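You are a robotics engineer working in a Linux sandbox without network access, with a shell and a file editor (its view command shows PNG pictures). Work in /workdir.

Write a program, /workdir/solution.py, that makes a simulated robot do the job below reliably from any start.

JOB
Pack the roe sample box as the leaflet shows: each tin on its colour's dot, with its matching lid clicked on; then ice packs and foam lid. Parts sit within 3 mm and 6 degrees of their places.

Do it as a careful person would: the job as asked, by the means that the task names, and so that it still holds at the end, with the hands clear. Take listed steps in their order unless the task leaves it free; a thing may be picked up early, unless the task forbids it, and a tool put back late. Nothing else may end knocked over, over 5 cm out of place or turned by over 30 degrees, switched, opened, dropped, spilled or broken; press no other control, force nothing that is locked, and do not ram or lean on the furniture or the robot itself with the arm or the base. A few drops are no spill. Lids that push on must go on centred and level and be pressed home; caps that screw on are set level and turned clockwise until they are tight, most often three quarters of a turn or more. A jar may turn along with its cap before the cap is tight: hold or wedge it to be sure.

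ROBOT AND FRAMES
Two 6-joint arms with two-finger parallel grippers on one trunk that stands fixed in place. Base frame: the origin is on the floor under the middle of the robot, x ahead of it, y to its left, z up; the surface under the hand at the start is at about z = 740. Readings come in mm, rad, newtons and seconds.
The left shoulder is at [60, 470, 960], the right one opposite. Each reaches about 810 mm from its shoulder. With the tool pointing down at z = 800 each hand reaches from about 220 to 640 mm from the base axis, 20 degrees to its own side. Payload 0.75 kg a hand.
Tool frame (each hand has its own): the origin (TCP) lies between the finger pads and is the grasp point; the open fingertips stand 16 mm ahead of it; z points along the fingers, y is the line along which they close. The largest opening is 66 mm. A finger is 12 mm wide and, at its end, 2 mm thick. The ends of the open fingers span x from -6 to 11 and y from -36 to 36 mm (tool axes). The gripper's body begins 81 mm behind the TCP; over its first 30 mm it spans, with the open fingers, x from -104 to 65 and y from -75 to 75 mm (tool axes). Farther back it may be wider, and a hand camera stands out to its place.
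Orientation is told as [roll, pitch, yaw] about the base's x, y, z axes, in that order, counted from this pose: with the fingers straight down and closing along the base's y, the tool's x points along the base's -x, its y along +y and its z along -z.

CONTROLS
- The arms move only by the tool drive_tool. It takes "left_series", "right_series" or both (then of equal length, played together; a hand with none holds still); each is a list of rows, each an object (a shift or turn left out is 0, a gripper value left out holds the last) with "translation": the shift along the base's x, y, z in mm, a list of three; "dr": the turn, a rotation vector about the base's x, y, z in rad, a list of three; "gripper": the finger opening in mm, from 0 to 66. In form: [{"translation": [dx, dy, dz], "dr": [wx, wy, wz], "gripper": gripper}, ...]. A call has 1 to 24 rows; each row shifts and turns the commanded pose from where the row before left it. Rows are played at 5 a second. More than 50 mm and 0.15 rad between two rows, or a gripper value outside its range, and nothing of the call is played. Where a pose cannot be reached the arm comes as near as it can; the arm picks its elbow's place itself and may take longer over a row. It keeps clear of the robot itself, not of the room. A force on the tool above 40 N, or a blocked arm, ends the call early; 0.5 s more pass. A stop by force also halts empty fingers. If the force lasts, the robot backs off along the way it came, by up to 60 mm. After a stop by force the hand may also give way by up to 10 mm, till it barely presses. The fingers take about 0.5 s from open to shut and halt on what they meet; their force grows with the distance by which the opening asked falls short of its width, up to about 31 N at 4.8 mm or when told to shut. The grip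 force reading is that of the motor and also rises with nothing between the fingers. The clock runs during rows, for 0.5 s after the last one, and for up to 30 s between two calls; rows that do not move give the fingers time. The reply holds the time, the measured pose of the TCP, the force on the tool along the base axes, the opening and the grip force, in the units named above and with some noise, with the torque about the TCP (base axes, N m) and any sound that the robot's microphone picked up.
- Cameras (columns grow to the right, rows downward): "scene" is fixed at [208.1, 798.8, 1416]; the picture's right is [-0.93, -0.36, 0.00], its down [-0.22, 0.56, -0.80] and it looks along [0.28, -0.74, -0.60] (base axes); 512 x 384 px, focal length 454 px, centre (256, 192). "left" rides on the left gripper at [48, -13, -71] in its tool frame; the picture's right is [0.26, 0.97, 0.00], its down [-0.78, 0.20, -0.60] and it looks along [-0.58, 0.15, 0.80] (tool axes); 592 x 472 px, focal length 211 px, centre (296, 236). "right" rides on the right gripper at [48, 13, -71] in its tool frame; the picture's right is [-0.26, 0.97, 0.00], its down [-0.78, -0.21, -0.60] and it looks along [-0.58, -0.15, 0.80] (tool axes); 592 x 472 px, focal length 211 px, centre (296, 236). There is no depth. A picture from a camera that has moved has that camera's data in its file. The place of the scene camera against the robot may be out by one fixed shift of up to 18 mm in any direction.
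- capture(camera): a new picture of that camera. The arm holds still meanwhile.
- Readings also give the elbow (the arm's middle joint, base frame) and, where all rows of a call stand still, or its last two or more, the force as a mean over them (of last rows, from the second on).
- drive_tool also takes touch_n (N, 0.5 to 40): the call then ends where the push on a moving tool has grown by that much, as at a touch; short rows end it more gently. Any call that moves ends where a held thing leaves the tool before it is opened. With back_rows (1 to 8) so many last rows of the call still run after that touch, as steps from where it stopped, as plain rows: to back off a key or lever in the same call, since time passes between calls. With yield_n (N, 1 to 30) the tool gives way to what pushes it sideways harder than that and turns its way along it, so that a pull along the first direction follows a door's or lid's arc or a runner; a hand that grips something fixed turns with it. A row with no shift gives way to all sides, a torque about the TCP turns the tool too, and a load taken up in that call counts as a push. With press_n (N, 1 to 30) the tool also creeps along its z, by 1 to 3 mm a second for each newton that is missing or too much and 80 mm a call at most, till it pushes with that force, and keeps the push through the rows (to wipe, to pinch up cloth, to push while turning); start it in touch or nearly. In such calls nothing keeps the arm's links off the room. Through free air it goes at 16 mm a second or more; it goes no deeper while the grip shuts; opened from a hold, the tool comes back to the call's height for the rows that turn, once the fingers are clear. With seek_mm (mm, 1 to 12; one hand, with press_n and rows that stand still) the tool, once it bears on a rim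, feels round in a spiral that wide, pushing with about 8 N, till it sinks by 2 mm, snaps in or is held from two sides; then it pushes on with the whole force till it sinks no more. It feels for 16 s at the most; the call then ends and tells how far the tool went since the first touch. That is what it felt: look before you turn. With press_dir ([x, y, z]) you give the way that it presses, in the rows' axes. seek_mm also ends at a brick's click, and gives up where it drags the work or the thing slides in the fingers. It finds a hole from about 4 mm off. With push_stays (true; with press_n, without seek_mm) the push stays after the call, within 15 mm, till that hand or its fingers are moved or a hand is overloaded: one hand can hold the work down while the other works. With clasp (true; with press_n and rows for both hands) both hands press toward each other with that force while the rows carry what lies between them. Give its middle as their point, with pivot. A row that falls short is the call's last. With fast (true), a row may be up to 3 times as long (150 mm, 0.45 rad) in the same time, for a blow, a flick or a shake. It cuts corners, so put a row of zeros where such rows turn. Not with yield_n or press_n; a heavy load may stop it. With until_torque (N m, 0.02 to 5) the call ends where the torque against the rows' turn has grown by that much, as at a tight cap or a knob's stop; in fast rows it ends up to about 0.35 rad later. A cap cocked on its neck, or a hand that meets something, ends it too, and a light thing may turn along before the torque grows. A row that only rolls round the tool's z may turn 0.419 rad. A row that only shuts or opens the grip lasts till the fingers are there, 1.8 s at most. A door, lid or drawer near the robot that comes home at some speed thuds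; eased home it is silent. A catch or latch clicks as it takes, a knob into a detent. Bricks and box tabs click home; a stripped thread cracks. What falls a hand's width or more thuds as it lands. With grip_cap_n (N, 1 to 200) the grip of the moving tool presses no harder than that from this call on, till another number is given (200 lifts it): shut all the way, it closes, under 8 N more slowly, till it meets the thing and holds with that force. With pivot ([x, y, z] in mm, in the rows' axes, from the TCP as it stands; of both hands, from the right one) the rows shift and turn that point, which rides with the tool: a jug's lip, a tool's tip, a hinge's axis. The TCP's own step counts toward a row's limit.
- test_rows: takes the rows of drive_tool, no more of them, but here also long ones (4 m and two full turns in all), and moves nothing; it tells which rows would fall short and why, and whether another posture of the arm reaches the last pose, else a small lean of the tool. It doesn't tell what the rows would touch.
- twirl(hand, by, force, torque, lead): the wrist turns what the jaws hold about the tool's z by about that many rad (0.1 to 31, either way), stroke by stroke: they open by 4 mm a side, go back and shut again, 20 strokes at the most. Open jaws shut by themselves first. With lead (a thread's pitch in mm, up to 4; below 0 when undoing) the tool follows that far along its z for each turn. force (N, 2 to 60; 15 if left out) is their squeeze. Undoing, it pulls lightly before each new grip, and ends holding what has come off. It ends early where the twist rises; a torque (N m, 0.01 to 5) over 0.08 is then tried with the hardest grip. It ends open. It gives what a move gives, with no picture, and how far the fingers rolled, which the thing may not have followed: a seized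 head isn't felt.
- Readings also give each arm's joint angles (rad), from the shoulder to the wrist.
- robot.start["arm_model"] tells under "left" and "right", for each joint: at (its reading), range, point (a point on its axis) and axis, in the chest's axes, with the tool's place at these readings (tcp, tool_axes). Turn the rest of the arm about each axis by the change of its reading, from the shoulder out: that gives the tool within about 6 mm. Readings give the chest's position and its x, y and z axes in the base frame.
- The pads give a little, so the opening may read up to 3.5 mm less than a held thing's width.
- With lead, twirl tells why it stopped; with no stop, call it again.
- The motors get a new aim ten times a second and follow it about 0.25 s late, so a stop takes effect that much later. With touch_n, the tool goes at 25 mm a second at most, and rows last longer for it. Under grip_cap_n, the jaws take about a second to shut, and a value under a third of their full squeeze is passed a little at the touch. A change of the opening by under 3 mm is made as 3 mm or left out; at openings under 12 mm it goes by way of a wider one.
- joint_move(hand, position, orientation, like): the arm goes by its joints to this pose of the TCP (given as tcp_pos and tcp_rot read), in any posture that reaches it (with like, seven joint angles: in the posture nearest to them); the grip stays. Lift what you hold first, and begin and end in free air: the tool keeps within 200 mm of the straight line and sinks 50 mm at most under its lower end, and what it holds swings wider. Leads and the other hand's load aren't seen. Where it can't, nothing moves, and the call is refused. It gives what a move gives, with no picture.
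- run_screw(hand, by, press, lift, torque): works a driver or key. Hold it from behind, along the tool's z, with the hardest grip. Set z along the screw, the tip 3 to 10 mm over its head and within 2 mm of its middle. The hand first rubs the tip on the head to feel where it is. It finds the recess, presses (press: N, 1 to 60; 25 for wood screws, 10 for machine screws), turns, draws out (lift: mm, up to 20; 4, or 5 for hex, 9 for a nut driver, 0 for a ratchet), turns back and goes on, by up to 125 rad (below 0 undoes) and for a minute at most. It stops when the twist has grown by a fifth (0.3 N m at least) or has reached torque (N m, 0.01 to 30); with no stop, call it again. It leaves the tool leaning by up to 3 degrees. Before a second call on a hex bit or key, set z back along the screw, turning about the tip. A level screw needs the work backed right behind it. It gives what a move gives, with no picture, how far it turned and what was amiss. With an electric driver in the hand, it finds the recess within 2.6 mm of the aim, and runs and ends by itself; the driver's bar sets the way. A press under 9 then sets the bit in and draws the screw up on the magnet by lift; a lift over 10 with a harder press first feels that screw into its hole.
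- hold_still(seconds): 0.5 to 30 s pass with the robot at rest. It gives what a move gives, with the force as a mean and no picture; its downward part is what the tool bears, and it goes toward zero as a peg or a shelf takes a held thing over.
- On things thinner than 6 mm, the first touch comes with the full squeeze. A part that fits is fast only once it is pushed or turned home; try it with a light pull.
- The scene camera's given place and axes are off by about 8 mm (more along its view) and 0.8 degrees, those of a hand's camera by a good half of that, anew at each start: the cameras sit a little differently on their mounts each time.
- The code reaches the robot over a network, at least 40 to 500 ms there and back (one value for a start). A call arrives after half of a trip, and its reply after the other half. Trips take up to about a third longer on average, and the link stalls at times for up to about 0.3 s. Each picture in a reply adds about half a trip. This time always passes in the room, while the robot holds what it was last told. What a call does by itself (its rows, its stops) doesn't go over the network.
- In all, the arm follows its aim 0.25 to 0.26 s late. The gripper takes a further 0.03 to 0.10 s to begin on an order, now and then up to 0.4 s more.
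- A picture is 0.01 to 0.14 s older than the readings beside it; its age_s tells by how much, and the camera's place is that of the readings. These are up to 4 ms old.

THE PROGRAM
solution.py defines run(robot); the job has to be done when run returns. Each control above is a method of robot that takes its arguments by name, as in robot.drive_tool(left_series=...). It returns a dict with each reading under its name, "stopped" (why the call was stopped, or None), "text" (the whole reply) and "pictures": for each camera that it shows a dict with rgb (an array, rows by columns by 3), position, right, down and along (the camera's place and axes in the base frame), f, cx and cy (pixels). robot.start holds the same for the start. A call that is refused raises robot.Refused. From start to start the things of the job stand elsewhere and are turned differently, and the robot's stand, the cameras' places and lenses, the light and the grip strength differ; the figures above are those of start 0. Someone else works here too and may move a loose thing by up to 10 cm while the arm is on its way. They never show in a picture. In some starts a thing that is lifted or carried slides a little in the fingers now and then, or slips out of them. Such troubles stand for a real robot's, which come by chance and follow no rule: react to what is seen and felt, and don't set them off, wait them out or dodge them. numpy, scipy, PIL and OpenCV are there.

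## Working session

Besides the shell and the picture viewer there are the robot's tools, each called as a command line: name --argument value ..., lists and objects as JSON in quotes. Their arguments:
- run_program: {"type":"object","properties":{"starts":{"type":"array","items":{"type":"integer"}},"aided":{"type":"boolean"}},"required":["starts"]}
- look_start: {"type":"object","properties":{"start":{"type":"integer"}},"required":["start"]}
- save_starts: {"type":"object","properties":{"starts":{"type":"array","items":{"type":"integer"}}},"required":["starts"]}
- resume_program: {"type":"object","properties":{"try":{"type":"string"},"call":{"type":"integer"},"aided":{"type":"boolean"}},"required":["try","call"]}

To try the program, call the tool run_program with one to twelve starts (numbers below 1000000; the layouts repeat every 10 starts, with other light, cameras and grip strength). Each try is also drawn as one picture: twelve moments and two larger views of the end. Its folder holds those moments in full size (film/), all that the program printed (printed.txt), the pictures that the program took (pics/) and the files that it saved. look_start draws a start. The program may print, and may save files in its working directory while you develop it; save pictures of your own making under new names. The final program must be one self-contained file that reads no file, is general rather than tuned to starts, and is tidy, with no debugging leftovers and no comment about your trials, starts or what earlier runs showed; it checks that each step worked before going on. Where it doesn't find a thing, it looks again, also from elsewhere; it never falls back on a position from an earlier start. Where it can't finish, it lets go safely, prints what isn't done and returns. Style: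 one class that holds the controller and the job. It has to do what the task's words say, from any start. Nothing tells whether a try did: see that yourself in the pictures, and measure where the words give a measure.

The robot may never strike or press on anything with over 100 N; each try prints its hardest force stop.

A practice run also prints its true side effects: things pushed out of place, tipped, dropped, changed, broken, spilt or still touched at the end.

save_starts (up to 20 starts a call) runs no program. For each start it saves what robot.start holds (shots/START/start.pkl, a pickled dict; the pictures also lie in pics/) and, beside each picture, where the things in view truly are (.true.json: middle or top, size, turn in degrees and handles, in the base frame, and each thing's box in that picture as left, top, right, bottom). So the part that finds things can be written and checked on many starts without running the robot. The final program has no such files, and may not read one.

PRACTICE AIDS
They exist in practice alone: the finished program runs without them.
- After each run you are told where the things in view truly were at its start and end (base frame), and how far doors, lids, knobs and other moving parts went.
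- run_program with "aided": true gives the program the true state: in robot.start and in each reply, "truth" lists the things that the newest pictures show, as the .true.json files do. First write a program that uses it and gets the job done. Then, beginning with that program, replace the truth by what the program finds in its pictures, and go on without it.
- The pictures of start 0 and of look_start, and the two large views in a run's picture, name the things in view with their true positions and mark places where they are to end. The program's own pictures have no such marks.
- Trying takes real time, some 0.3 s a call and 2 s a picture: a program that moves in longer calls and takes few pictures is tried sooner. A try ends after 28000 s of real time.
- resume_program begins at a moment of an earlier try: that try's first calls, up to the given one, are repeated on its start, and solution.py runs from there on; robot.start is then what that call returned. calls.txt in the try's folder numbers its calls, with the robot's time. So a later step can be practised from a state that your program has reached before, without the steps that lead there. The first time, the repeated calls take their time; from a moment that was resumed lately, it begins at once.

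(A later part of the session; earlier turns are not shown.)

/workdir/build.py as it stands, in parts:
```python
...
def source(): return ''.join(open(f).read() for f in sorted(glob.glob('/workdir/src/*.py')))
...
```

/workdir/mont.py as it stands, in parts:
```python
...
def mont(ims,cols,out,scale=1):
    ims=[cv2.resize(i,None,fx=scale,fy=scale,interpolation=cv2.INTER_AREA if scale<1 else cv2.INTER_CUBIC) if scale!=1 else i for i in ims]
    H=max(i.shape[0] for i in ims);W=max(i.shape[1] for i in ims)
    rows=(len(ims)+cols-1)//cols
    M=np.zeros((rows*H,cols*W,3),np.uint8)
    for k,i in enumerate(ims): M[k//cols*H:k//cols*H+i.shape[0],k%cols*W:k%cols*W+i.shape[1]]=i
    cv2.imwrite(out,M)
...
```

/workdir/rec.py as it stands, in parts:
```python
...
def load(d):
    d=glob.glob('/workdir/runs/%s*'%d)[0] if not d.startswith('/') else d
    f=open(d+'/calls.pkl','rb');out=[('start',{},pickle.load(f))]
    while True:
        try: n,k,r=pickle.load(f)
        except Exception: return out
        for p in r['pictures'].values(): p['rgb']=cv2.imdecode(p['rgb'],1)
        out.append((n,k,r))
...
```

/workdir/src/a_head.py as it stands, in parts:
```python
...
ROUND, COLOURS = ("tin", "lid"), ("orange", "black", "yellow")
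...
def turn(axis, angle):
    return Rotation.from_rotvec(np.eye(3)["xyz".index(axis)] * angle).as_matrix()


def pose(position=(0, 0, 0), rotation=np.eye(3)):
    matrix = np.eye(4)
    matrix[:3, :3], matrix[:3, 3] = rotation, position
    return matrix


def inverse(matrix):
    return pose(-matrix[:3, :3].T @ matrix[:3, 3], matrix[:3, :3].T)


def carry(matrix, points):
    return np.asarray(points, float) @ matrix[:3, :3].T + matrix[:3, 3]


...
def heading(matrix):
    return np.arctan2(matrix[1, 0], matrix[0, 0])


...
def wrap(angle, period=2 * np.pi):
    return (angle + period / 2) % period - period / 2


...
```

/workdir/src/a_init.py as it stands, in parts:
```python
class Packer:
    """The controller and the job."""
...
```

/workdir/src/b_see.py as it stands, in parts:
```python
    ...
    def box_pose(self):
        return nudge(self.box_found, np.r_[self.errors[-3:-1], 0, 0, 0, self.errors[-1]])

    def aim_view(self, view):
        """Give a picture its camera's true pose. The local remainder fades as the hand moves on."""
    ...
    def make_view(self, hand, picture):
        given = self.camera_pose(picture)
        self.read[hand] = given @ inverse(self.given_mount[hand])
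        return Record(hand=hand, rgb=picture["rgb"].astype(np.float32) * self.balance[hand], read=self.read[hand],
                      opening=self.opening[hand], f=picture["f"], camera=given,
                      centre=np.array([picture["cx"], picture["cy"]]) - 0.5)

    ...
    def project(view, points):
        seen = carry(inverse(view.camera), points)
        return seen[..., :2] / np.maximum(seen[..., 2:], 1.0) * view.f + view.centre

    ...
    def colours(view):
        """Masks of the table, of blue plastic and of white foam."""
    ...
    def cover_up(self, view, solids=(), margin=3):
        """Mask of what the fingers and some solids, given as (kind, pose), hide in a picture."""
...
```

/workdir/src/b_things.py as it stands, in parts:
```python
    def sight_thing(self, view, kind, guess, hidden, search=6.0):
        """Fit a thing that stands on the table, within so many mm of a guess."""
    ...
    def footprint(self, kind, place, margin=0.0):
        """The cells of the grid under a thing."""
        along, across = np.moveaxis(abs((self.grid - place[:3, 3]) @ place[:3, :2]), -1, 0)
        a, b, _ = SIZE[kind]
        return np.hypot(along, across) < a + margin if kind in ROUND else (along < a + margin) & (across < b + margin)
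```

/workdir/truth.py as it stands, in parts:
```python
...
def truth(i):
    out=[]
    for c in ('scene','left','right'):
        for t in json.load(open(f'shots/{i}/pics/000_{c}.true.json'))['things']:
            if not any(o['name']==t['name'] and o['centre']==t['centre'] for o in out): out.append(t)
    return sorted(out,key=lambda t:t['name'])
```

```bash
cd /workdir && cat src/d_plan.py src/e_survey.py dev.py x3.py build.py t4.py
```

```text
    # ------------------------------------------------------------------ planning

    @staticmethod
    def gripper_points(opening):
        """Points on the outside of the gripper, in the tool's frame."""
        points = []
        for back in (0, 6, 12, 18, 26, 40, 56, 72):
            inner, outer, thick = np.minimum([4.8 + 0.35 * back, 4.8 + 0.21 * back, 2.4 + 0.4 * back], [25, 20, 28])
            for side in (-1, 1):
                points += [(x * inner, side * (opening / 2 + 0.1 * back), TIP - back) for x in (-1, 1)]
                points += [(x * outer, side * (opening / 2 + thick), TIP - back) for x in (-1, 0, 1)]
        points += [(x, y, z) for x in (-25, 25) for y in range(-75, 76, 15) for z in (-72, -110)]
        points += [(x, y, z) for x, z in ((42, -68), (60, -68), (65, -88), (65, -111)) for y in (-24, -8, 8, 24)]
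        points += [(x, y, z) for x, z in ((-60, -81), (-85, -81), (-104, -90), (-115, -115)) for y in (-24, 0, 24)]
        return np.array(points + [(x, y, -170) for x in (-35, 35) for y in (-35, 35)], float)

    def obstacles(self, without=None):
        """Upright solids, each as (pose, half length, half width, height, radius of its corners)."""
        box, (a, b, height) = self.box_pose(), SIZE["box"]
        solids = [(pose([PLINTH_FRONT - 200, 0, TABLE]), 200, 700, PLINTH_TOP - TABLE, 0), (box, a, b, BOX_DECK, 0)]
        for side in (-1, 1):
            solids.append((box @ pose([side * (a - BOX_WALL / 2), 0, 0]), BOX_WALL / 2, b, height, 0))
            solids.append((box @ pose([0, side * (b - BOX_WALL / 2), 0]), a, BOX_WALL / 2, height, 0))
        for kind, place in self.packed() + [(thing.kind, thing.pose) for thing in self.things if thing is not without]:
            solids.append((place, *SIZE[kind], SIZE[kind][0] if kind in ROUND else 0))
            if kind == "cover":
                solids.append((place, *HANDLE, 0))
        return solids

    def clearance(self, points, solids):
        """How far each point is from the nearest solid or the leaflet; 25 at the most."""
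        cells = np.clip(((points[:, :2] - self.grid[0, 0, :2]) / CELL).astype(int), 0, np.array(self.bare.shape) - 1)
        sheet = self.leaflet[cells[:, 0], cells[:, 1]]
        gaps = np.where(sheet > 0, np.minimum((points[:, 2] - TABLE - sheet) / LEAFLET_SLOPE, 25), 25)
        for place, a, b, height, radius in solids:
            near = (points[:, 2] < place[2, 3] + height + 25) & (abs(points[:, :2] - place[:2, 3]) < np.hypot(a, b) + 25).all(1)
            local = (points[near] - place[:3, 3]) @ place[:3, :3]
            over = abs(local[:, :2]) - [a - radius, b - radius]
            aside = np.linalg.norm(np.maximum(over, 0), axis=1) + np.minimum(over.max(1), 0) - radius
            above = local[:, 2] - height
            gap = np.hypot(np.maximum(aside, 0), np.maximum(above, 0)) + np.minimum(np.maximum(aside, above), 0)
            gaps[near] = np.minimum(gaps[near], gap)
        return gaps

    def strain(self, hand, tools):
        """How hard each of some poses is for the arm; infinite where it is out of reach."""
        joints = self.joints_for(hand, tools)
        margin = np.minimum(joints - JOINT_LOW, JOINT_HIGH - joints).min(-1)
        cost = 0.06 / (np.maximum(margin, 0) + 0.04) + 0.2 * (joints[..., 3] ** 2 + joints[..., 5] ** 2)
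        return np.where(margin > 0, cost, np.inf)

    def rate(self, hand, places, holds, opening, solids):
        """Cost of the tool's pose for each place of a thing (rows) and each hold on it (columns)."""
        tools = (places[:, None] @ holds[None]).reshape(-1, 4, 4)
        cost = np.maximum(self.strain(hand, tools), self.strain(hand, raised(tools, 85)))
        able = np.isfinite(cost)
        if able.any():
            points = self.gripper_points(opening) @ np.swapaxes(tools[able, :3, :3], 1, 2) + tools[able, None, :3, 3]
            gaps = self.clearance(points.reshape(-1, 3), solids).reshape(points.shape[:2]).min(1)
            free = (gaps > 0) & (points[..., 2].min(1) > TABLE)
            cost[able] += np.where(free, 10 / (np.maximum(gaps, 0) + 2), np.inf)
        return cost.reshape(len(places), len(holds))

    @staticmethod
    def alike(kind, place, free=False):
        """The poses in which a thing looks the same, or with free, those of any heading."""
        count = 24 if kind in ROUND or free else 2
        return np.array([place @ pose(rotation=turn("z", 2 * np.pi * k / count)) for k in range(count)])

    @staticmethod
    def holds(kind):
        """Ways to take a thing: the tool's poses on it before and after the grip has aligned it, and their costs."""
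        tilts = np.radians(np.arange(0 if kind in ROUND else -45, 51, 5))
        slides = (0, -20, 20, -40, 40) if kind == "pack" else (0, -15, 15) if kind == "cover" else (0,)
        sides = np.radians((0, -8, 8, -16, 16) if kind == "pack" else (0,))
        ways = [(tilt, slide, side) for tilt in tilts for slide in slides for side in sides]
        before = [pointing([slide, 0, GRASP[kind][0]], 0, tilt, side) for tilt, slide, side in ways]
        after = [pointing([slide, 0, GRASP[kind][0]], 0, tilt) for tilt, slide, _ in ways]
        return np.array(before), np.array(after), np.array([2 * t ** 2 + abs(s) / 12 + 40 * abs(a) for t, s, a in ways])

    def rate_seat(self, hand, step, holds):
        """The poses in which a thing can take its seat, and the cost of each of them with each hold."""
        places = self.alike(step.kind, self.box_pose() @ step.seat)
        return places, self.rate(hand, places, holds, GRASP[step.kind][1] + step.let_go, self.obstacles())

    def choose_grasp(self, step, place, solids, seating):
        """The best way to take a thing; one that needs a change of grip on the way costs more."""
        before, _, costs = self.holds(step.kind)
        places, best = self.alike(step.kind, place), Record(cost=np.inf, direct=False)
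        for hand in HANDS:
            onward = np.minimum(seating[hand], RELAY_COST)
            total = self.rate(hand, places, before, GRASP[step.kind][2], solids) + costs + onward
            which, way = np.unravel_index(total.argmin(), total.shape)
            if total[which, way] < best.cost:
                best = Record(cost=total[which, way], hand=hand, place=places[which], hold=before[way],
                              direct=onward[way] < RELAY_COST)
        return best

    def seating(self, step):
        """For each hand, the cost of seating a thing with each hold."""
        return {hand: self.rate_seat(hand, step, self.holds(step.kind)[1])[1].min(0) for hand in HANDS}

    def choose_spot(self, step):
        """A free spot on the table for the held thing, from which it can best go on to its seat."""
        held, solids, seating = self.held, self.obstacles(), self.seating(step)
        room = CELL * cv2.distanceTransform(cv2.morphologyEx(self.bare.astype(np.uint8), cv2.MORPH_CLOSE, np.ones((5, 5))),
                                            cv2.DIST_L2, 3)[::10, ::10].ravel()
        points = self.grid[::10, ::10].reshape(-1, 3) + [0, 0, TABLE]
        room = np.minimum(room, self.clearance(points, [(p, a + 50, b + 50, h, r + 50) for p, a, b, h, r in solids]) + 50)
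        points, room = (values[room > min(SIZE[held.kind][:2]) + 22] for values in (points, room))
        takers = [hand for hand in HANDS if np.isfinite(seating[hand]).any()]
        away = {hand: abs(np.linalg.norm(points[:, :2] - self.shoulder[hand][:2], axis=1) - 540) for hand in HANDS}
        promise = np.maximum(away[held.hand], np.min([away[hand] for hand in takers or HANDS], 0)) - 2 * room
        a, b, _ = SIZE[held.kind]
        rim = ring(0, 0, 0, a, 12)[:, :3] if held.kind in ROUND else np.vstack(
            [line(*corners(a, b, 0)[[k - 1, k]], 9)[:, :3] for k in range(4)])
        best, tried = (np.inf, None), 0
        for point in points[np.argsort(promise)[:120]]:
            places = self.alike(held.kind, pose(point), free=True)
            costs = self.rate(held.hand, places, inverse(held.pose)[None], GRASP[held.kind][2], solids)[:, 0]
            costs += [20 / gap if gap > 12 else np.inf for gap in (self.clearance(carry(p, rim), solids).min() for p in places)]
            for which in np.argsort(costs)[:1 if held.kind in ROUND else 8]:
                if costs[which] < best[0]:
                    total = costs[which] + min(self.choose_grasp(step, places[which], solids, seating).cost, 100)
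                    best = min(best, (total, places[which]), key=lambda one: one[0])
                    tried += 1
            if tried > 24 and best[0] < RELAY_COST:
                break
        return best[1]

    def viewpoint(self, hand, target, height, twist=0.0):
        """A pose from which the hand's camera has a point in its clear field, as steeply as it can; or None."""
        for tilt in np.radians(np.arange(0, 56, 5)):
            bearing = self.bearing(hand, target) + twist
            tool = pointing([0, 0, 0], bearing, tilt)
            ray = (tool @ self.mount[hand])[:3, :3] @ [0, -0.6, 1]
            tool[:3, 3] = target + ray * height / ray[2] - tool[:3, :3] @ self.mount[hand][:3, 3]
            gaps = self.clearance(carry(tool, self.gripper_points(WIDE)), self.obstacles())
            if self.strain(hand, tool) < 1.2 and gaps.min() > 20:
                return tool
        return None

    # ------------------------------------------------------------------ looking round

    def sweep(self, hand, shift):
        """Pictures of the table on two arcs round a shoulder, the camera's wide way along the arm."""
        inward, views = (1 if hand == "right" else -1), []
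        for radius, twist, bearings in ((430, 1.4, np.linspace(-15, 72, 7)), (545, -1.4, np.linspace(70, -12, 8))):
            for bearing in inward * np.radians(bearings + 6 * shift):
                tip = self.shoulder[hand] + (radius - 25 * abs(shift)) * turn("z", bearing)[:, 0]
                self.travel(hand, pointing([*tip[:2], TABLE + 215], bearing + inward * twist * (-1 if shift else 1), 0))
                views.append(self.capture(hand))
        return views

    def find_box(self, views):
        """Find the box, and calibrate both arms by it. Gives the further pictures taken."""
        for view in views:
            self.aim_view(view)
            view.score, view.box = self.spot_box(view)
        best = max(views, key=lambda view: view.score)
        if best.score < 1.2:
            raise RuntimeError("the box was not found")
        self.box_found, closer = best.box, []
        for hand in sorted(HANDS, key=lambda one: one != best.hand):
            for height, twist in ((250, 0.0), (210, 0.45), (190, -0.45)):
                tool = self.viewpoint(hand, carry(self.box_pose(), [0, 0, BOX_DECK]), height, twist)
                if tool is not None:
                    self.travel(hand, tool)
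                    closer.append(self.look(hand))
                    closer[-1].score, closer[-1].box = self.spot_box(closer[-1])
        votes, calibrated = {pocket: Counter() for pocket in POCKETS}, set()
        for view in sorted(views + closer, key=lambda view: -view.score):
            self.aim_view(view)
            view.score, box = self.spot_box(view)
            clear = view.score > 1.2 and distance(box, self.box_pose()) < 60
            if (clear or view.hand in calibrated) and self.sight_box(view, box if clear else None):
                calibrated.add(view.hand)
                for pocket in POCKETS:
                    dot = self.box_pose() @ pose([*pocket, BOX_FLOOR])
                    if view.score > 2.5 and view.camera[2, 3] - dot[2, 3] > 1.2 * distance(view.camera, dot):
                        votes[pocket][self.colour_of(view, "dot", dot, self.cover_up(view))] += 1
        self.dots = {pocket: max(COLOURS, key=votes[pocket].__getitem__) for pocket in POCKETS}
        if Counter(self.dots.values()) != Counter(COLOURS * 2):
            raise RuntimeError("the dots could not be read")
        return closer

    def survey(self, shift=0.0):
        """Look over the whole table; the first time, also calibrate cameras and arms."""
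        views = []
        for hand in HANDS:
            mine = self.sweep(hand, shift)
            if not self.steps and not self.calibrate_camera(hand, mine):
                raise RuntimeError(f"the {hand} camera could not be calibrated")
            views += mine
        if not self.steps:
            views += self.find_box(views)
        for view in views:
            self.aim_view(view)
            self.take_stock(view)
        self.spot_cover(views)
import pickle,time,copy
np.set_printoptions(suppress=True,linewidth=200,precision=2)
class Tap:
    def __init__(s,robot): s.r=robot;s.start=robot.start;s.Refused=robot.Refused;s.n=0;s.f=open('calls.pkl','wb');pickle.dump(s.start,s.f);s.last=s.start
    def __getattr__(s,name):
        def call(**k):
            rep=getattr(s.r,name)(**k);s.n+=1;s.last=rep
            slim={a:b for a,b in rep.items() if a!='pictures'};slim['pictures']={c:{a:(cv2.imencode('.png',b)[1] if a=='rgb' else b) for a,b in p.items()} for c,p in rep.get('pictures',{}).items()}
            pickle.dump((name,k,slim),s.f);s.f.flush();return rep
        return call
LOG=open('log.txt','w')
def log(*a): print(*a,file=LOG,flush=True)
def hold_pose(at,yaw,tilt):
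    R=turn('z',yaw)@turn('y',-tilt)@TOOL_DOWN[:3,:3]
    return pose(np.array(at,float)-TIP*R[:,2],R)
def up(p,z): return nudge(p,np.array([0,0,z,0,0,0.]))
def run(robot):
    r=Tap(robot);p=Packer(r);p.survey()
    log(p.dots,len(p.things));del p.robot;pickle.dump(vars(p),open('state.pkl','wb'))
import sys,glob
def source(): return ''.join(open(f).read() for f in sorted(glob.glob('/workdir/src/*.py')))
if __name__=='__main__':
    open('/workdir/solution.py','w').write(source()+''.join('\n\n'+open(f).read() for f in sys.argv[1:]))
from t1 import *
def report(p,n):
    T=truth(n%20);tb=[t for t in T if 'sample' in t['name']][0];G=pose(tb['centre'][:2]+[740],turn('z',-np.pi/2))@inverse(p.box_pose());s='';used=[]
    for th in p.things:
        c=(G@th.pose)[:3,3];m=min(T,key=lambda t:np.hypot(*(c[:2]-t['centre'][:2])));e=np.hypot(*(c[:2]-m['centre'][:2]))
        nm={'tin':'%s roe tin'%th.colour,'lid':'%s tin lid'%th.colour,'pack':'small ice pack','cover':'foam box lid'}[th.kind]
        if nm!=m['name'] or e>25: s+=' [BAD %s %s w%.3f near %s %.0f]'%(nm,c[:2].round(),th.weight,m['name'],e)
        else: used.append(m);s+=' %s%.0f'%(th.kind[0],e)+('/%.0f'%np.degrees(wrap(heading(G@th.pose)-np.radians(m['yaw']),np.pi)) if th.kind not in ROUND else '')
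    print(n,s,'MISSING',[(t['name'],t['centre'][:2]) for t in T if t not in used and t is not tb])
def themap(p): return np.dstack([p.bare*120,p.pale*120,(p.leaflet>0)*(80+p.leaflet*.6)]).astype(np.uint8)[::-1,::-1]
if __name__=='__main__':
  ims=[]
  for n in (0,1,2,3,4,5,16,17,18,19):
    p,V=prep(n);t=time.time()
    for v in V: p.aim_view(v);p.take_stock(v)
    t1=time.time();p.spot_cover(V);report(p,n);ims.append(themap(p))
  print(t1-t,time.time()-t1);mont(ims,3,'v/a.png',.7)
```

```bash
cd /workdir && cat x1.py rec.py off.py truth.py; ls runs runs/009_start3
```

```text
def hold_pose(at,yaw,tilt):
    R=turn('z',yaw)@turn('y',-tilt)@TOOL_DOWN[:3,:3]
    return pose(np.array(at,float)-TIP*R[:,2],R)
def up(p,z): return nudge(p,np.array([0,0,z,0,0,0.]))
def run(robot):
    r=Tap(robot);p=Packer(r);h='left'
    def st(tag,goal=None):
        rep=p.reply;log(r.n,tag,'' if goal is None else between(goal,p.tool(h))*[1,1,1,57,57,57],'F',rep[h+'_wrist_force'],'op',rep[h+'_opening'],rep[h+'_grip_force'],rep['stopped'],[l for l in rep['text'].split('\n') if 'sound' in l.lower() or 'heard' in l.lower()])
    def go(g): p.follow(h,p.swing(h,p.tool(h),g),rest=2);st('go',g)
    def az(x,y): return np.arctan2(y-470,x-60)
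    p.follow('right',p.swing('right',p.tool('right'),hold_pose([340,-470,1000],0,0)))
    V=[]
    for x,y,z,t,tw in [(450,400,980,0,0),(520,180,960,0,0),(520,60,930,20,.4),(480,30,930,25,-.3),(400,0,950,0,0)]:
        go(hold_pose([x,y,z],az(x,y)+tw,np.radians(t)));V.append(p.capture(h))
    log(p.calibrate_camera(h,V))
    for v in V: p.aim_view(v); v.score=p.spot_box(v)[0]
    p.box_found=p.spot_box(max(V,key=lambda v:v.score))[1]
    for v in sorted(V,key=lambda v:-v.score):
        p.aim_view(v);sc,g=p.spot_box(v);log(sc,p.sight_box(v,g if sc>1.5 and np.linalg.norm(between(g,p.box_pose()))<50 else None))
    log(p.box_pose())
    G=p.box_pose()@inverse(pose([495,0,740],turn('z',-np.pi/2)))
    tilt=np.radians(25)
    def pick(kind,x,y,depth):
        P=G@pose([x,y,740]);H=SIZE[kind][2]
        for z in (70,35,H-depth+8):
            g=hold_pose(P[:3,3]+[0,0,depth+z],az(x,y),tilt)
            if z==70: go(up(g,40));p.grip(h,66)
            p.glide(h,g,rest=1);st('down',g);p.settle(h,g,1,2);st('settled',g)
            v=p.look(h);table,blue,_=p.colours(v);v.backdrop=cv2.GaussianBlur(255*(table|blue).astype(np.float32),(0,0),.8)
            f=p.sight(v,kind,P,(24,16,8,4,2,1.5) if z==70 else (8,4,2,1.5));log(r.n,kind,f.share,f.shown,f.surprise,f.step)
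            P=p.learn(v,f);log(P[:3,3]);P=pose([*P[:2,3],740])
        g=hold_pose(P[:3,3]+[0,0,depth],az(x,y),tilt);p.glide(h,g,rest=1,touch_n=15);st('at',g);p.settle(h,g,1,1);st('settled',g);p.look(h)
        p.grip(h,0);st('grip',g);p.look(h);held=inverse(p.tool(h))@pose(P[:3,3],turn('z',az(x,y)))
        g=up(g,85);p.glide(h,g,rest=1);st('lift',g);v=p.look(h);T=p.tool(h)
        f=p.fit(v,kind,T@held,np.diag(np.r_[2,2,2,.05,.05,.001]**2),(8,4,2,1.5));log(r.n,'held',f.share,f.shown,f.step);return inverse(T)@f.pose
    def put(kind,held,z0,levels):
        for z in levels:
            c=carry(p.box_pose(),[-70,-35,z0]);g=up(pose(c,turn('z',az(*c[:2])))@inverse(held),z)
            if z==levels[0]: go(g)
            else: p.glide(h,g,stride=6,rest=1,touch_n=15);st('down',g)
            if z<0: break
            for k in range(2):
                v=p.look(h);ok=p.sight_box(v,None,[(kind,p.tool(h)@held)]+([('tin',p.box_pose()@pose([-70,-35,18]))] if kind=='lid' else []));T=p.tool(h)
                f=p.fit(v,kind,T@held,np.diag(np.r_[1,1,1,.02,.02,.001]**2),(4,2,1.5));held=inverse(T)@f.pose;log(r.n,ok,'held',f.share,f.shown,f.step,'off',f.pose[:3,3]-c,np.degrees(lean(f.pose)))
                if k: break
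                c=carry(p.box_pose(),[-70,-35,z0]);g=up(pose(c,turn('z',az(*c[:2])))@inverse(held),z);ok=p.settle(h,g,.3,1.5);st('settled %s'%ok,g)
        log(p.reply['text']);p.look(h);return g
    held=pick('tin',567,360,22);g=put('tin',held,18,(70,35,17,-1))
    p.grip(h,54);st('open',g);p.look(h);p.glide(h,up(g,40),rest=1);p.look(h);p.glide(h,up(g,80),rest=1);p.look(h)
    held=pick('lid',310,293,5);g=put('lid',held,43,(50,25,14,-1))
    for n in (8,15,25):
        p.play(h,[{}]*8,press_n=n,press_dir=[0,0,-1]);st('press %d'%n,g);log(p.reply['text']);p.look(h)
    p.grip(h,60);st('open',g);p.look(h);p.glide(h,up(g,40),rest=1);p.look(h);p.glide(h,up(g,80),rest=1);p.look(h)
import pickle,sys,cv2,numpy as np,glob
from mont import mont
def load(d):
    d=glob.glob('/workdir/runs/%s*'%d)[0] if not d.startswith('/') else d
    f=open(d+'/calls.pkl','rb');out=[('start',{},pickle.load(f))]
    while True:
        try: n,k,r=pickle.load(f)
        except Exception: return out
        for p in r['pictures'].values(): p['rgb']=cv2.imdecode(p['rgb'],1)
        out.append((n,k,r))
if __name__=='__main__':
    C=load(sys.argv[1]);ims=[]
    for n in map(int,sys.argv[4:]):
        while C[n][0]!='capture': n-=1
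        im=np.ascontiguousarray(list(C[n][2]['pictures'].values())[0]['rgb'][:340,60:520,::-1] if sys.argv[3][0]=='c' else list(C[n][2]['pictures'].values())[0]['rgb'][...,::-1]);cv2.putText(im,str(n),(4,20),0,.7,(255,0,255),2);ims.append(im)
    mont(ims,int(sys.argv[2]),'/workdir/v/a.png',float(sys.argv[3].lstrip('c')))
# offline replay: runs a program against the logged replies of a try and keeps every view
import sys,os,pickle,numpy as np
from rec import load
import build
class End(Exception): pass
class Fake:
    class Refused(Exception): pass
    def __init__(s,C,stop=None): s.C=C;s.start=C[0][2];s.n=0;s.stop=stop or len(C)-1
    def __getattr__(s,name):
        def call(**k):
            s.n+=1
            if s.n>s.stop or s.C[s.n][0]!=name: raise End(s.n)
            return s.C[s.n][2]
        return call
def replay(d,stop=None,src=None,hook=None):
    import glob
    D=glob.glob('/workdir/runs/%s*'%d)[0];C=load(D);os.makedirs('/tmp/rp',exist_ok=True);os.chdir('/tmp/rp')
    g={};exec(compile(src or open(D+'/solution.py').read(),'sol','exec'),g);F=Fake(C,stop);g['Tap']=lambda r:r
    P=g['Packer'];init=P.__init__;box={};fits=[];fit=P.fit
    def i2(s,r): box['p']=s;init(s,r)
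    def f2(s,view,kind,*a,**k):
        o=fit(s,view,kind,*a,**k);fits.append((F.n,kind,g['Record'](**vars(view)),o));return o
    P.__init__=i2;P.fit=f2
    if hook: hook(g,F)
    try: g['run'](F)
    except End as e: pass
    P.fit=fit;os.chdir('/workdir');return g,box['p'],fits,C
import json,glob
def truth(i):
    out=[]
    for c in ('scene','left','right'):
        for t in json.load(open(f'shots/{i}/pics/000_{c}.true.json'))['things']:
            if not any(o['name']==t['name'] and o['centre']==t['centre'] for o in out): out.append(t)
    return sorted(out,key=lambda t:t['name'])
runs:
002_start4
003_start0
004_start0
004_start10
005_start0
006_start0
006_start1
006_start16
006_start17
006_start18
006_start19
006_start2
006_start3
006_start4
006_start5
007_start3
008_start3
009_start3
009_start4
009_start5
009_start8

runs/009_start3:
calls.pkl
calls.txt
film
film.png
log.txt
pics
printed.txt
solution.py
state.pkl
```

```bash
cd /workdir && cat t1.py mont.py && cat > t5.py <<'EOF'
import pickle,sys,glob,numpy as np,build,cv2,time
exec(build.source())
from truth import truth
from mont import mont
np.set_printoptions(suppress=True,linewidth=200,precision=2)
def state(d):
    p=Packer.__new__(Packer);vars(p).update(pickle.load(open(glob.glob('/workdir/runs/%s*'%d)[0]+'/state.pkl','rb')));return p
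def report(p,n):
    T=truth(n%20);tb=[t for t in T if 'sample' in t['name']][0];G=pose(tb['centre'][:2]+[740],turn('z',-np.pi/2))@inverse(p.box_pose());s='';used=[]
    for th in p.things:
        c=(G@th.pose)[:3,3];m=min(T,key=lambda t:np.hypot(*(c[:2]-t['centre'][:2])));e=np.hypot(*(c[:2]-m['centre'][:2]))
        nm={'tin':'%s roe tin'%th.colour,'lid':'%s tin lid'%th.colour,'pack':'small ice pack','cover':'foam box lid'}[th.kind]
        if nm!=m['name'] or e>25: s+=' [BAD %s %s w%.3f near %s %.0f]'%(nm,c[:2].round(),th.weight,m['name'],e)
        else: used.append(m);s+=' %s%.0f'%(th.kind[0],e)+('/%.0f'%np.degrees(wrap(heading(G@th.pose)-np.radians(m['yaw']),np.pi)) if th.kind not in ROUND else '')
    print(n,len(p.things),s,'MISSING',[(t['name'],t['centre'][:2]) for t in T if t not in used and t is not tb])
def themap(p):
    im=np.ascontiguousarray(np.dstack([p.bare*120,p.pale*120,(p.leaflet>0)*(80+p.leaflet*.6)]).astype(np.uint8))
    for t in p.things: im[p.footprint(t.kind,t.pose)]={'tin':(0,255,255),'lid':(255,0,255),'pack':(255,255,0),'cover':(255,255,255)}[t.kind]
    im[p.footprint('box',p.box_pose())]=(200,200,200)
    return im[::-1,::-1]
if __name__=='__main__':
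    ims=[]
    for n in (3,4,5,8):
        p=state('009_start%d'%n);report(p,n);ims.append(themap(p));print(p.dots,p.box_pose()[:3,3])
    mont(ims,2,'v/a.png',1)
EOF
python3 t5.py
```

```text
import sys,pickle,time
from truth import truth
from mont import mont
import build
exec(compile(build.source(),'src','exec'))
np.set_printoptions(suppress=True,linewidth=200,precision=2)
def prep(n,verbose=False):
    st,log=pickle.load(open(f'runs/006_start{n}/log.pkl','rb'));p=Packer(Record(start=st))
    V=[p.make_view(d['hand'],d['pictures'][d['hand']]) for d in log if d['tag']=='cap']
    for h in HANDS: ok=p.calibrate_camera(h,[v for v in V if v.hand==h]); verbose and print(h,ok,between(p.given_mount[h],p.mount[h]),p.balance[h])
    for v in V: p.aim_view(v); v.score=p.spot_box(v)[0]
    p.box_found=p.spot_box(max(V,key=lambda v:v.score))[1];s=''
    for v in sorted(V,key=lambda v:-v.score):
        p.aim_view(v);sc,g=p.spot_box(v)
        ok=p.sight_box(v,g if sc>1.5 and np.linalg.norm(between(g,p.box_pose()))<50 else None);s+='%s%.1f%s '%(v.hand[0],v.score,'+' if ok else '-')
    verbose and print(s,p.box_pose()[:3,3],np.degrees(heading(p.box_pose())))
    return p,V
import sys,cv2,numpy as np
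def mont(ims,cols,out,scale=1):
    ims=[cv2.resize(i,None,fx=scale,fy=scale,interpolation=cv2.INTER_AREA if scale<1 else cv2.INTER_CUBIC) if scale!=1 else i for i in ims]
    H=max(i.shape[0] for i in ims);W=max(i.shape[1] for i in ims)
    rows=(len(ims)+cols-1)//cols
    M=np.zeros((rows*H,cols*W,3),np.uint8)
    for k,i in enumerate(ims): M[k//cols*H:k//cols*H+i.shape[0],k%cols*W:k%cols*W+i.shape[1]]=i
    cv2.imwrite(out,M)
if __name__=='__main__':
    mont([cv2.imread(f) for f in sys.argv[4:]],int(sys.argv[2]),sys.argv[1],float(sys.argv[3]))
3 14  l2 t2 t1 t2 t1 t2 l0 l2 l1 l2 l1 p2/-1 t1 c2/0 MISSING [('small ice pack', [623.0, 6.0])]
{(-70.0, -35.0): 'orange', (-70.0, 35.0): 'orange', (0.0, -35.0): 'black', (0.0, 35.0): 'black', (70.0, -35.0): 'yellow', (70.0, 35.0): 'yellow'} [489.93  -0.22 740.  ]
4 15  t1 t1 l1 l1 t1 t1 t1 l1 l1 l2 l2 t3 p4/0 p1/-1 c6/0 MISSING []
{(-70.0, -35.0): 'orange', (-70.0, 35.0): 'orange', (0.0, -35.0): 'black', (0.0, 35.0): 'black', (70.0, -35.0): 'yellow', (70.0, 35.0): 'yellow'} [ 495.88 -299.97  740.  ]
5 15  t1 t2 t1 t1 l1 l0 t4 l2 t1 l1 l3 p2/-0 l1 p1/-1 c1/-0 MISSING []
{(-70.0, -35.0): 'orange', (-70.0, 35.0): 'orange', (0.0, -35.0): 'black', (0.0, 35.0): 'black', (70.0, -35.0): 'yellow', (70.0, 35.0): 'yellow'} [ 536.33 -146.42  740.  ]
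8 15  l1 t1 t2 l1 t0 t0 l1 t1 l1 l1 t2 p1/0 p1/-0 l2 c1/-0 MISSING []
{(-70.0, -35.0): 'orange', (-70.0, 35.0): 'orange', (0.0, -35.0): 'black', (0.0, 35.0): 'black', (70.0, -35.0): 'yellow', (70.0, 35.0): 'yellow'} [500.27 -95.92 740.  ]
```

View /workdir/v/a.png

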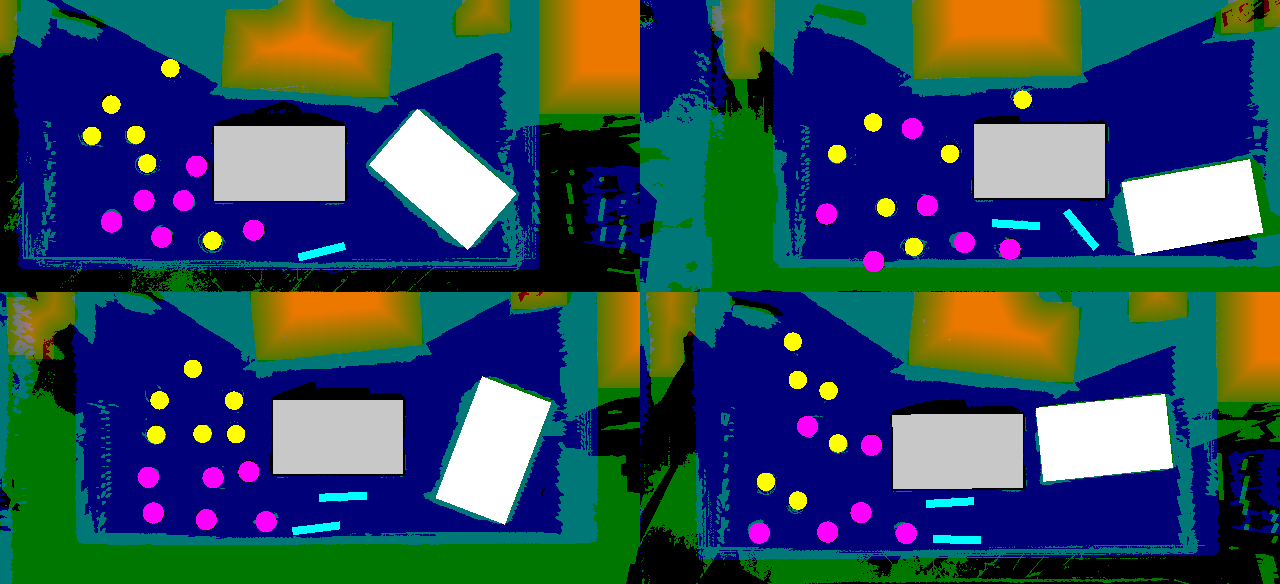

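View /workdir/runs/009_start3/film.png

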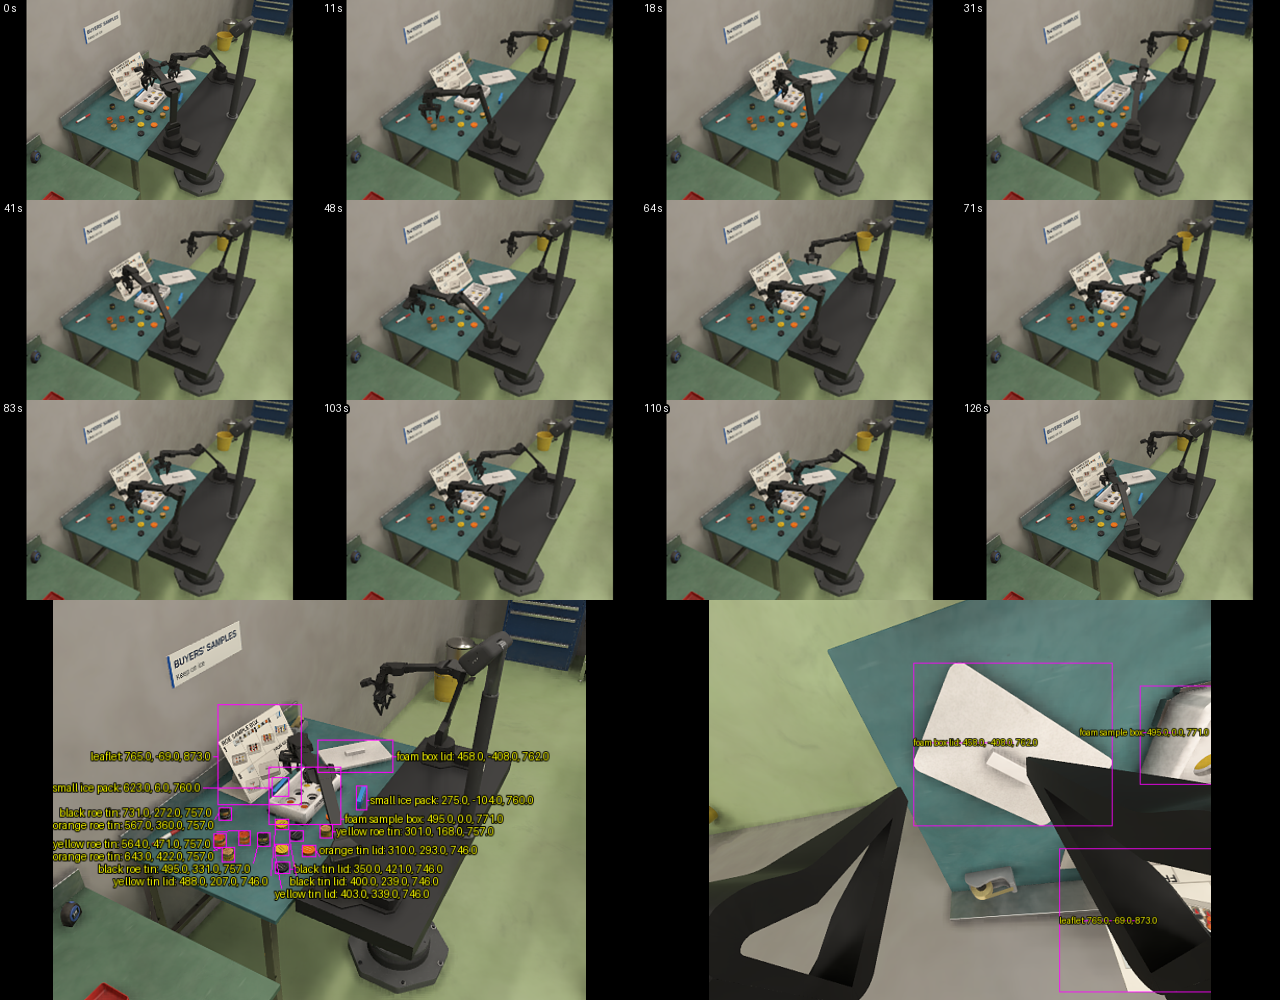

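```bash
cd /workdir && cat > t6.py <<'EOF'
from t5 import *
from rec import load
def views(d,p):
    C=load(d);V=[]
    for n,(name,k,r) in enumerate(C):
        if name=='capture':
            h=k['camera'];p.opening[h]=66;v=p.make_view(h,r['pictures'][h]);v.n=n;V.append(v)
    return V
if __name__=='__main__':
    p=state('009_start3');V=views('009_start3',p);ims=[]
    P=pose([618,6,740],turn('z',np.radians(-85)))
    for v in V:
        p.aim_view(v);px=p.project(v,carry(P,[[0,0,40]]))[0]
        if 30<px[0]<560 and 30<px[1]<440 and not p.cover_up(v)[int(px[1]),int(px[0])]:
            v.masks=p.colours(v);hid=p.cover_up(v,[('box',p.box_pose())]);f=p.sight_thing(v,'pack',P,hid)
            print(v.n,v.camera[:3,3],f.share,f.shown,f.count,f.surprise,f.sound)
            im=np.clip(v.rgb[...,::-1],0,255).astype(np.uint8).copy();im[hid>0]//=2;cv2.putText(im,str(v.n),(4,20),0,.7,(255,0,255),2);ims.append(im)
    mont(ims,4,'v/a.png',.55)
EOF
python3 t6.py
```

```text
3 [ 440.34  618.52 1037.5 ] 0.9 0.44642857142857145 45 0.29287848617987533 True
5 [ 466.75  517.2  1039.88] 0.9482758620689655 0.5178571428571429 55 0.13877532082254793 True
7 [ 465.11  415.17 1042.8 ] 0.9166666666666666 0.5357142857142857 55 0.37483705663871664 True
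11 [ 389.64  225.31 1039.23] 0.9230769230769231 0.4642857142857143 48 0.9093405742945335 True
18 [ 197.08  -70.22 1028.94] 0.0 0.0 0 0.0 False
20 [ 303.92  -23.22 1029.33] 0.7647058823529411 0.15178571428571427 13 0.03853473161324329 False
24 [ 477.15  110.65 1044.94] 0.8157894736842105 0.3392857142857143 31 0.08025340754848607 False
35 [ 442.82 -620.72 1030.61] 0.98 0.44642857142857145 49 0.29970917750583104 True
37 [ 467.16 -521.36 1036.69] 1.0 0.5089285714285714 57 0.4882482763048423 True
39 [ 465.53 -415.74 1037.53] 1.0 0.5446428571428571 61 0.6621584177229098 True
43 [ 392.51 -227.67 1039.15] 1.0 0.4642857142857143 52 0.6130410626729075 True
50 [ 198.79   59.95 1031.51] 0.0 0.0 0 0.0 False
52 [ 303.15   20.59 1030.07] 1.0 0.21428571428571427 24 0.045395829755630515 False
54 [ 393.61  -39.36 1034.88] 1.0 0.22321428571428573 25 0.07066444249051018 False
67 [ 413.85  -74.74 1017.72] 0.9375 0.42857142857142855 45 0.18655616138393621 True
69 [462.98 -91.9  979.73] 1.0 0.48214285714285715 54 0.9941270603930288 True
71 [406.16 -19.41 952.24] 0.9361702127659575 0.41964285714285715 44 0.6071448029329146 True
74 [423.24  70.25 998.21] 0.9 0.44642857142857145 45 0.26437602079697853 True
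76 [418.88  35.57 972.16] 1.0 0.4642857142857143 52 0.5932814219964034 True
78 [463.95  95.35 952.86] 0.9318181818181818 0.39285714285714285 41 0.9641296188047619 False
```

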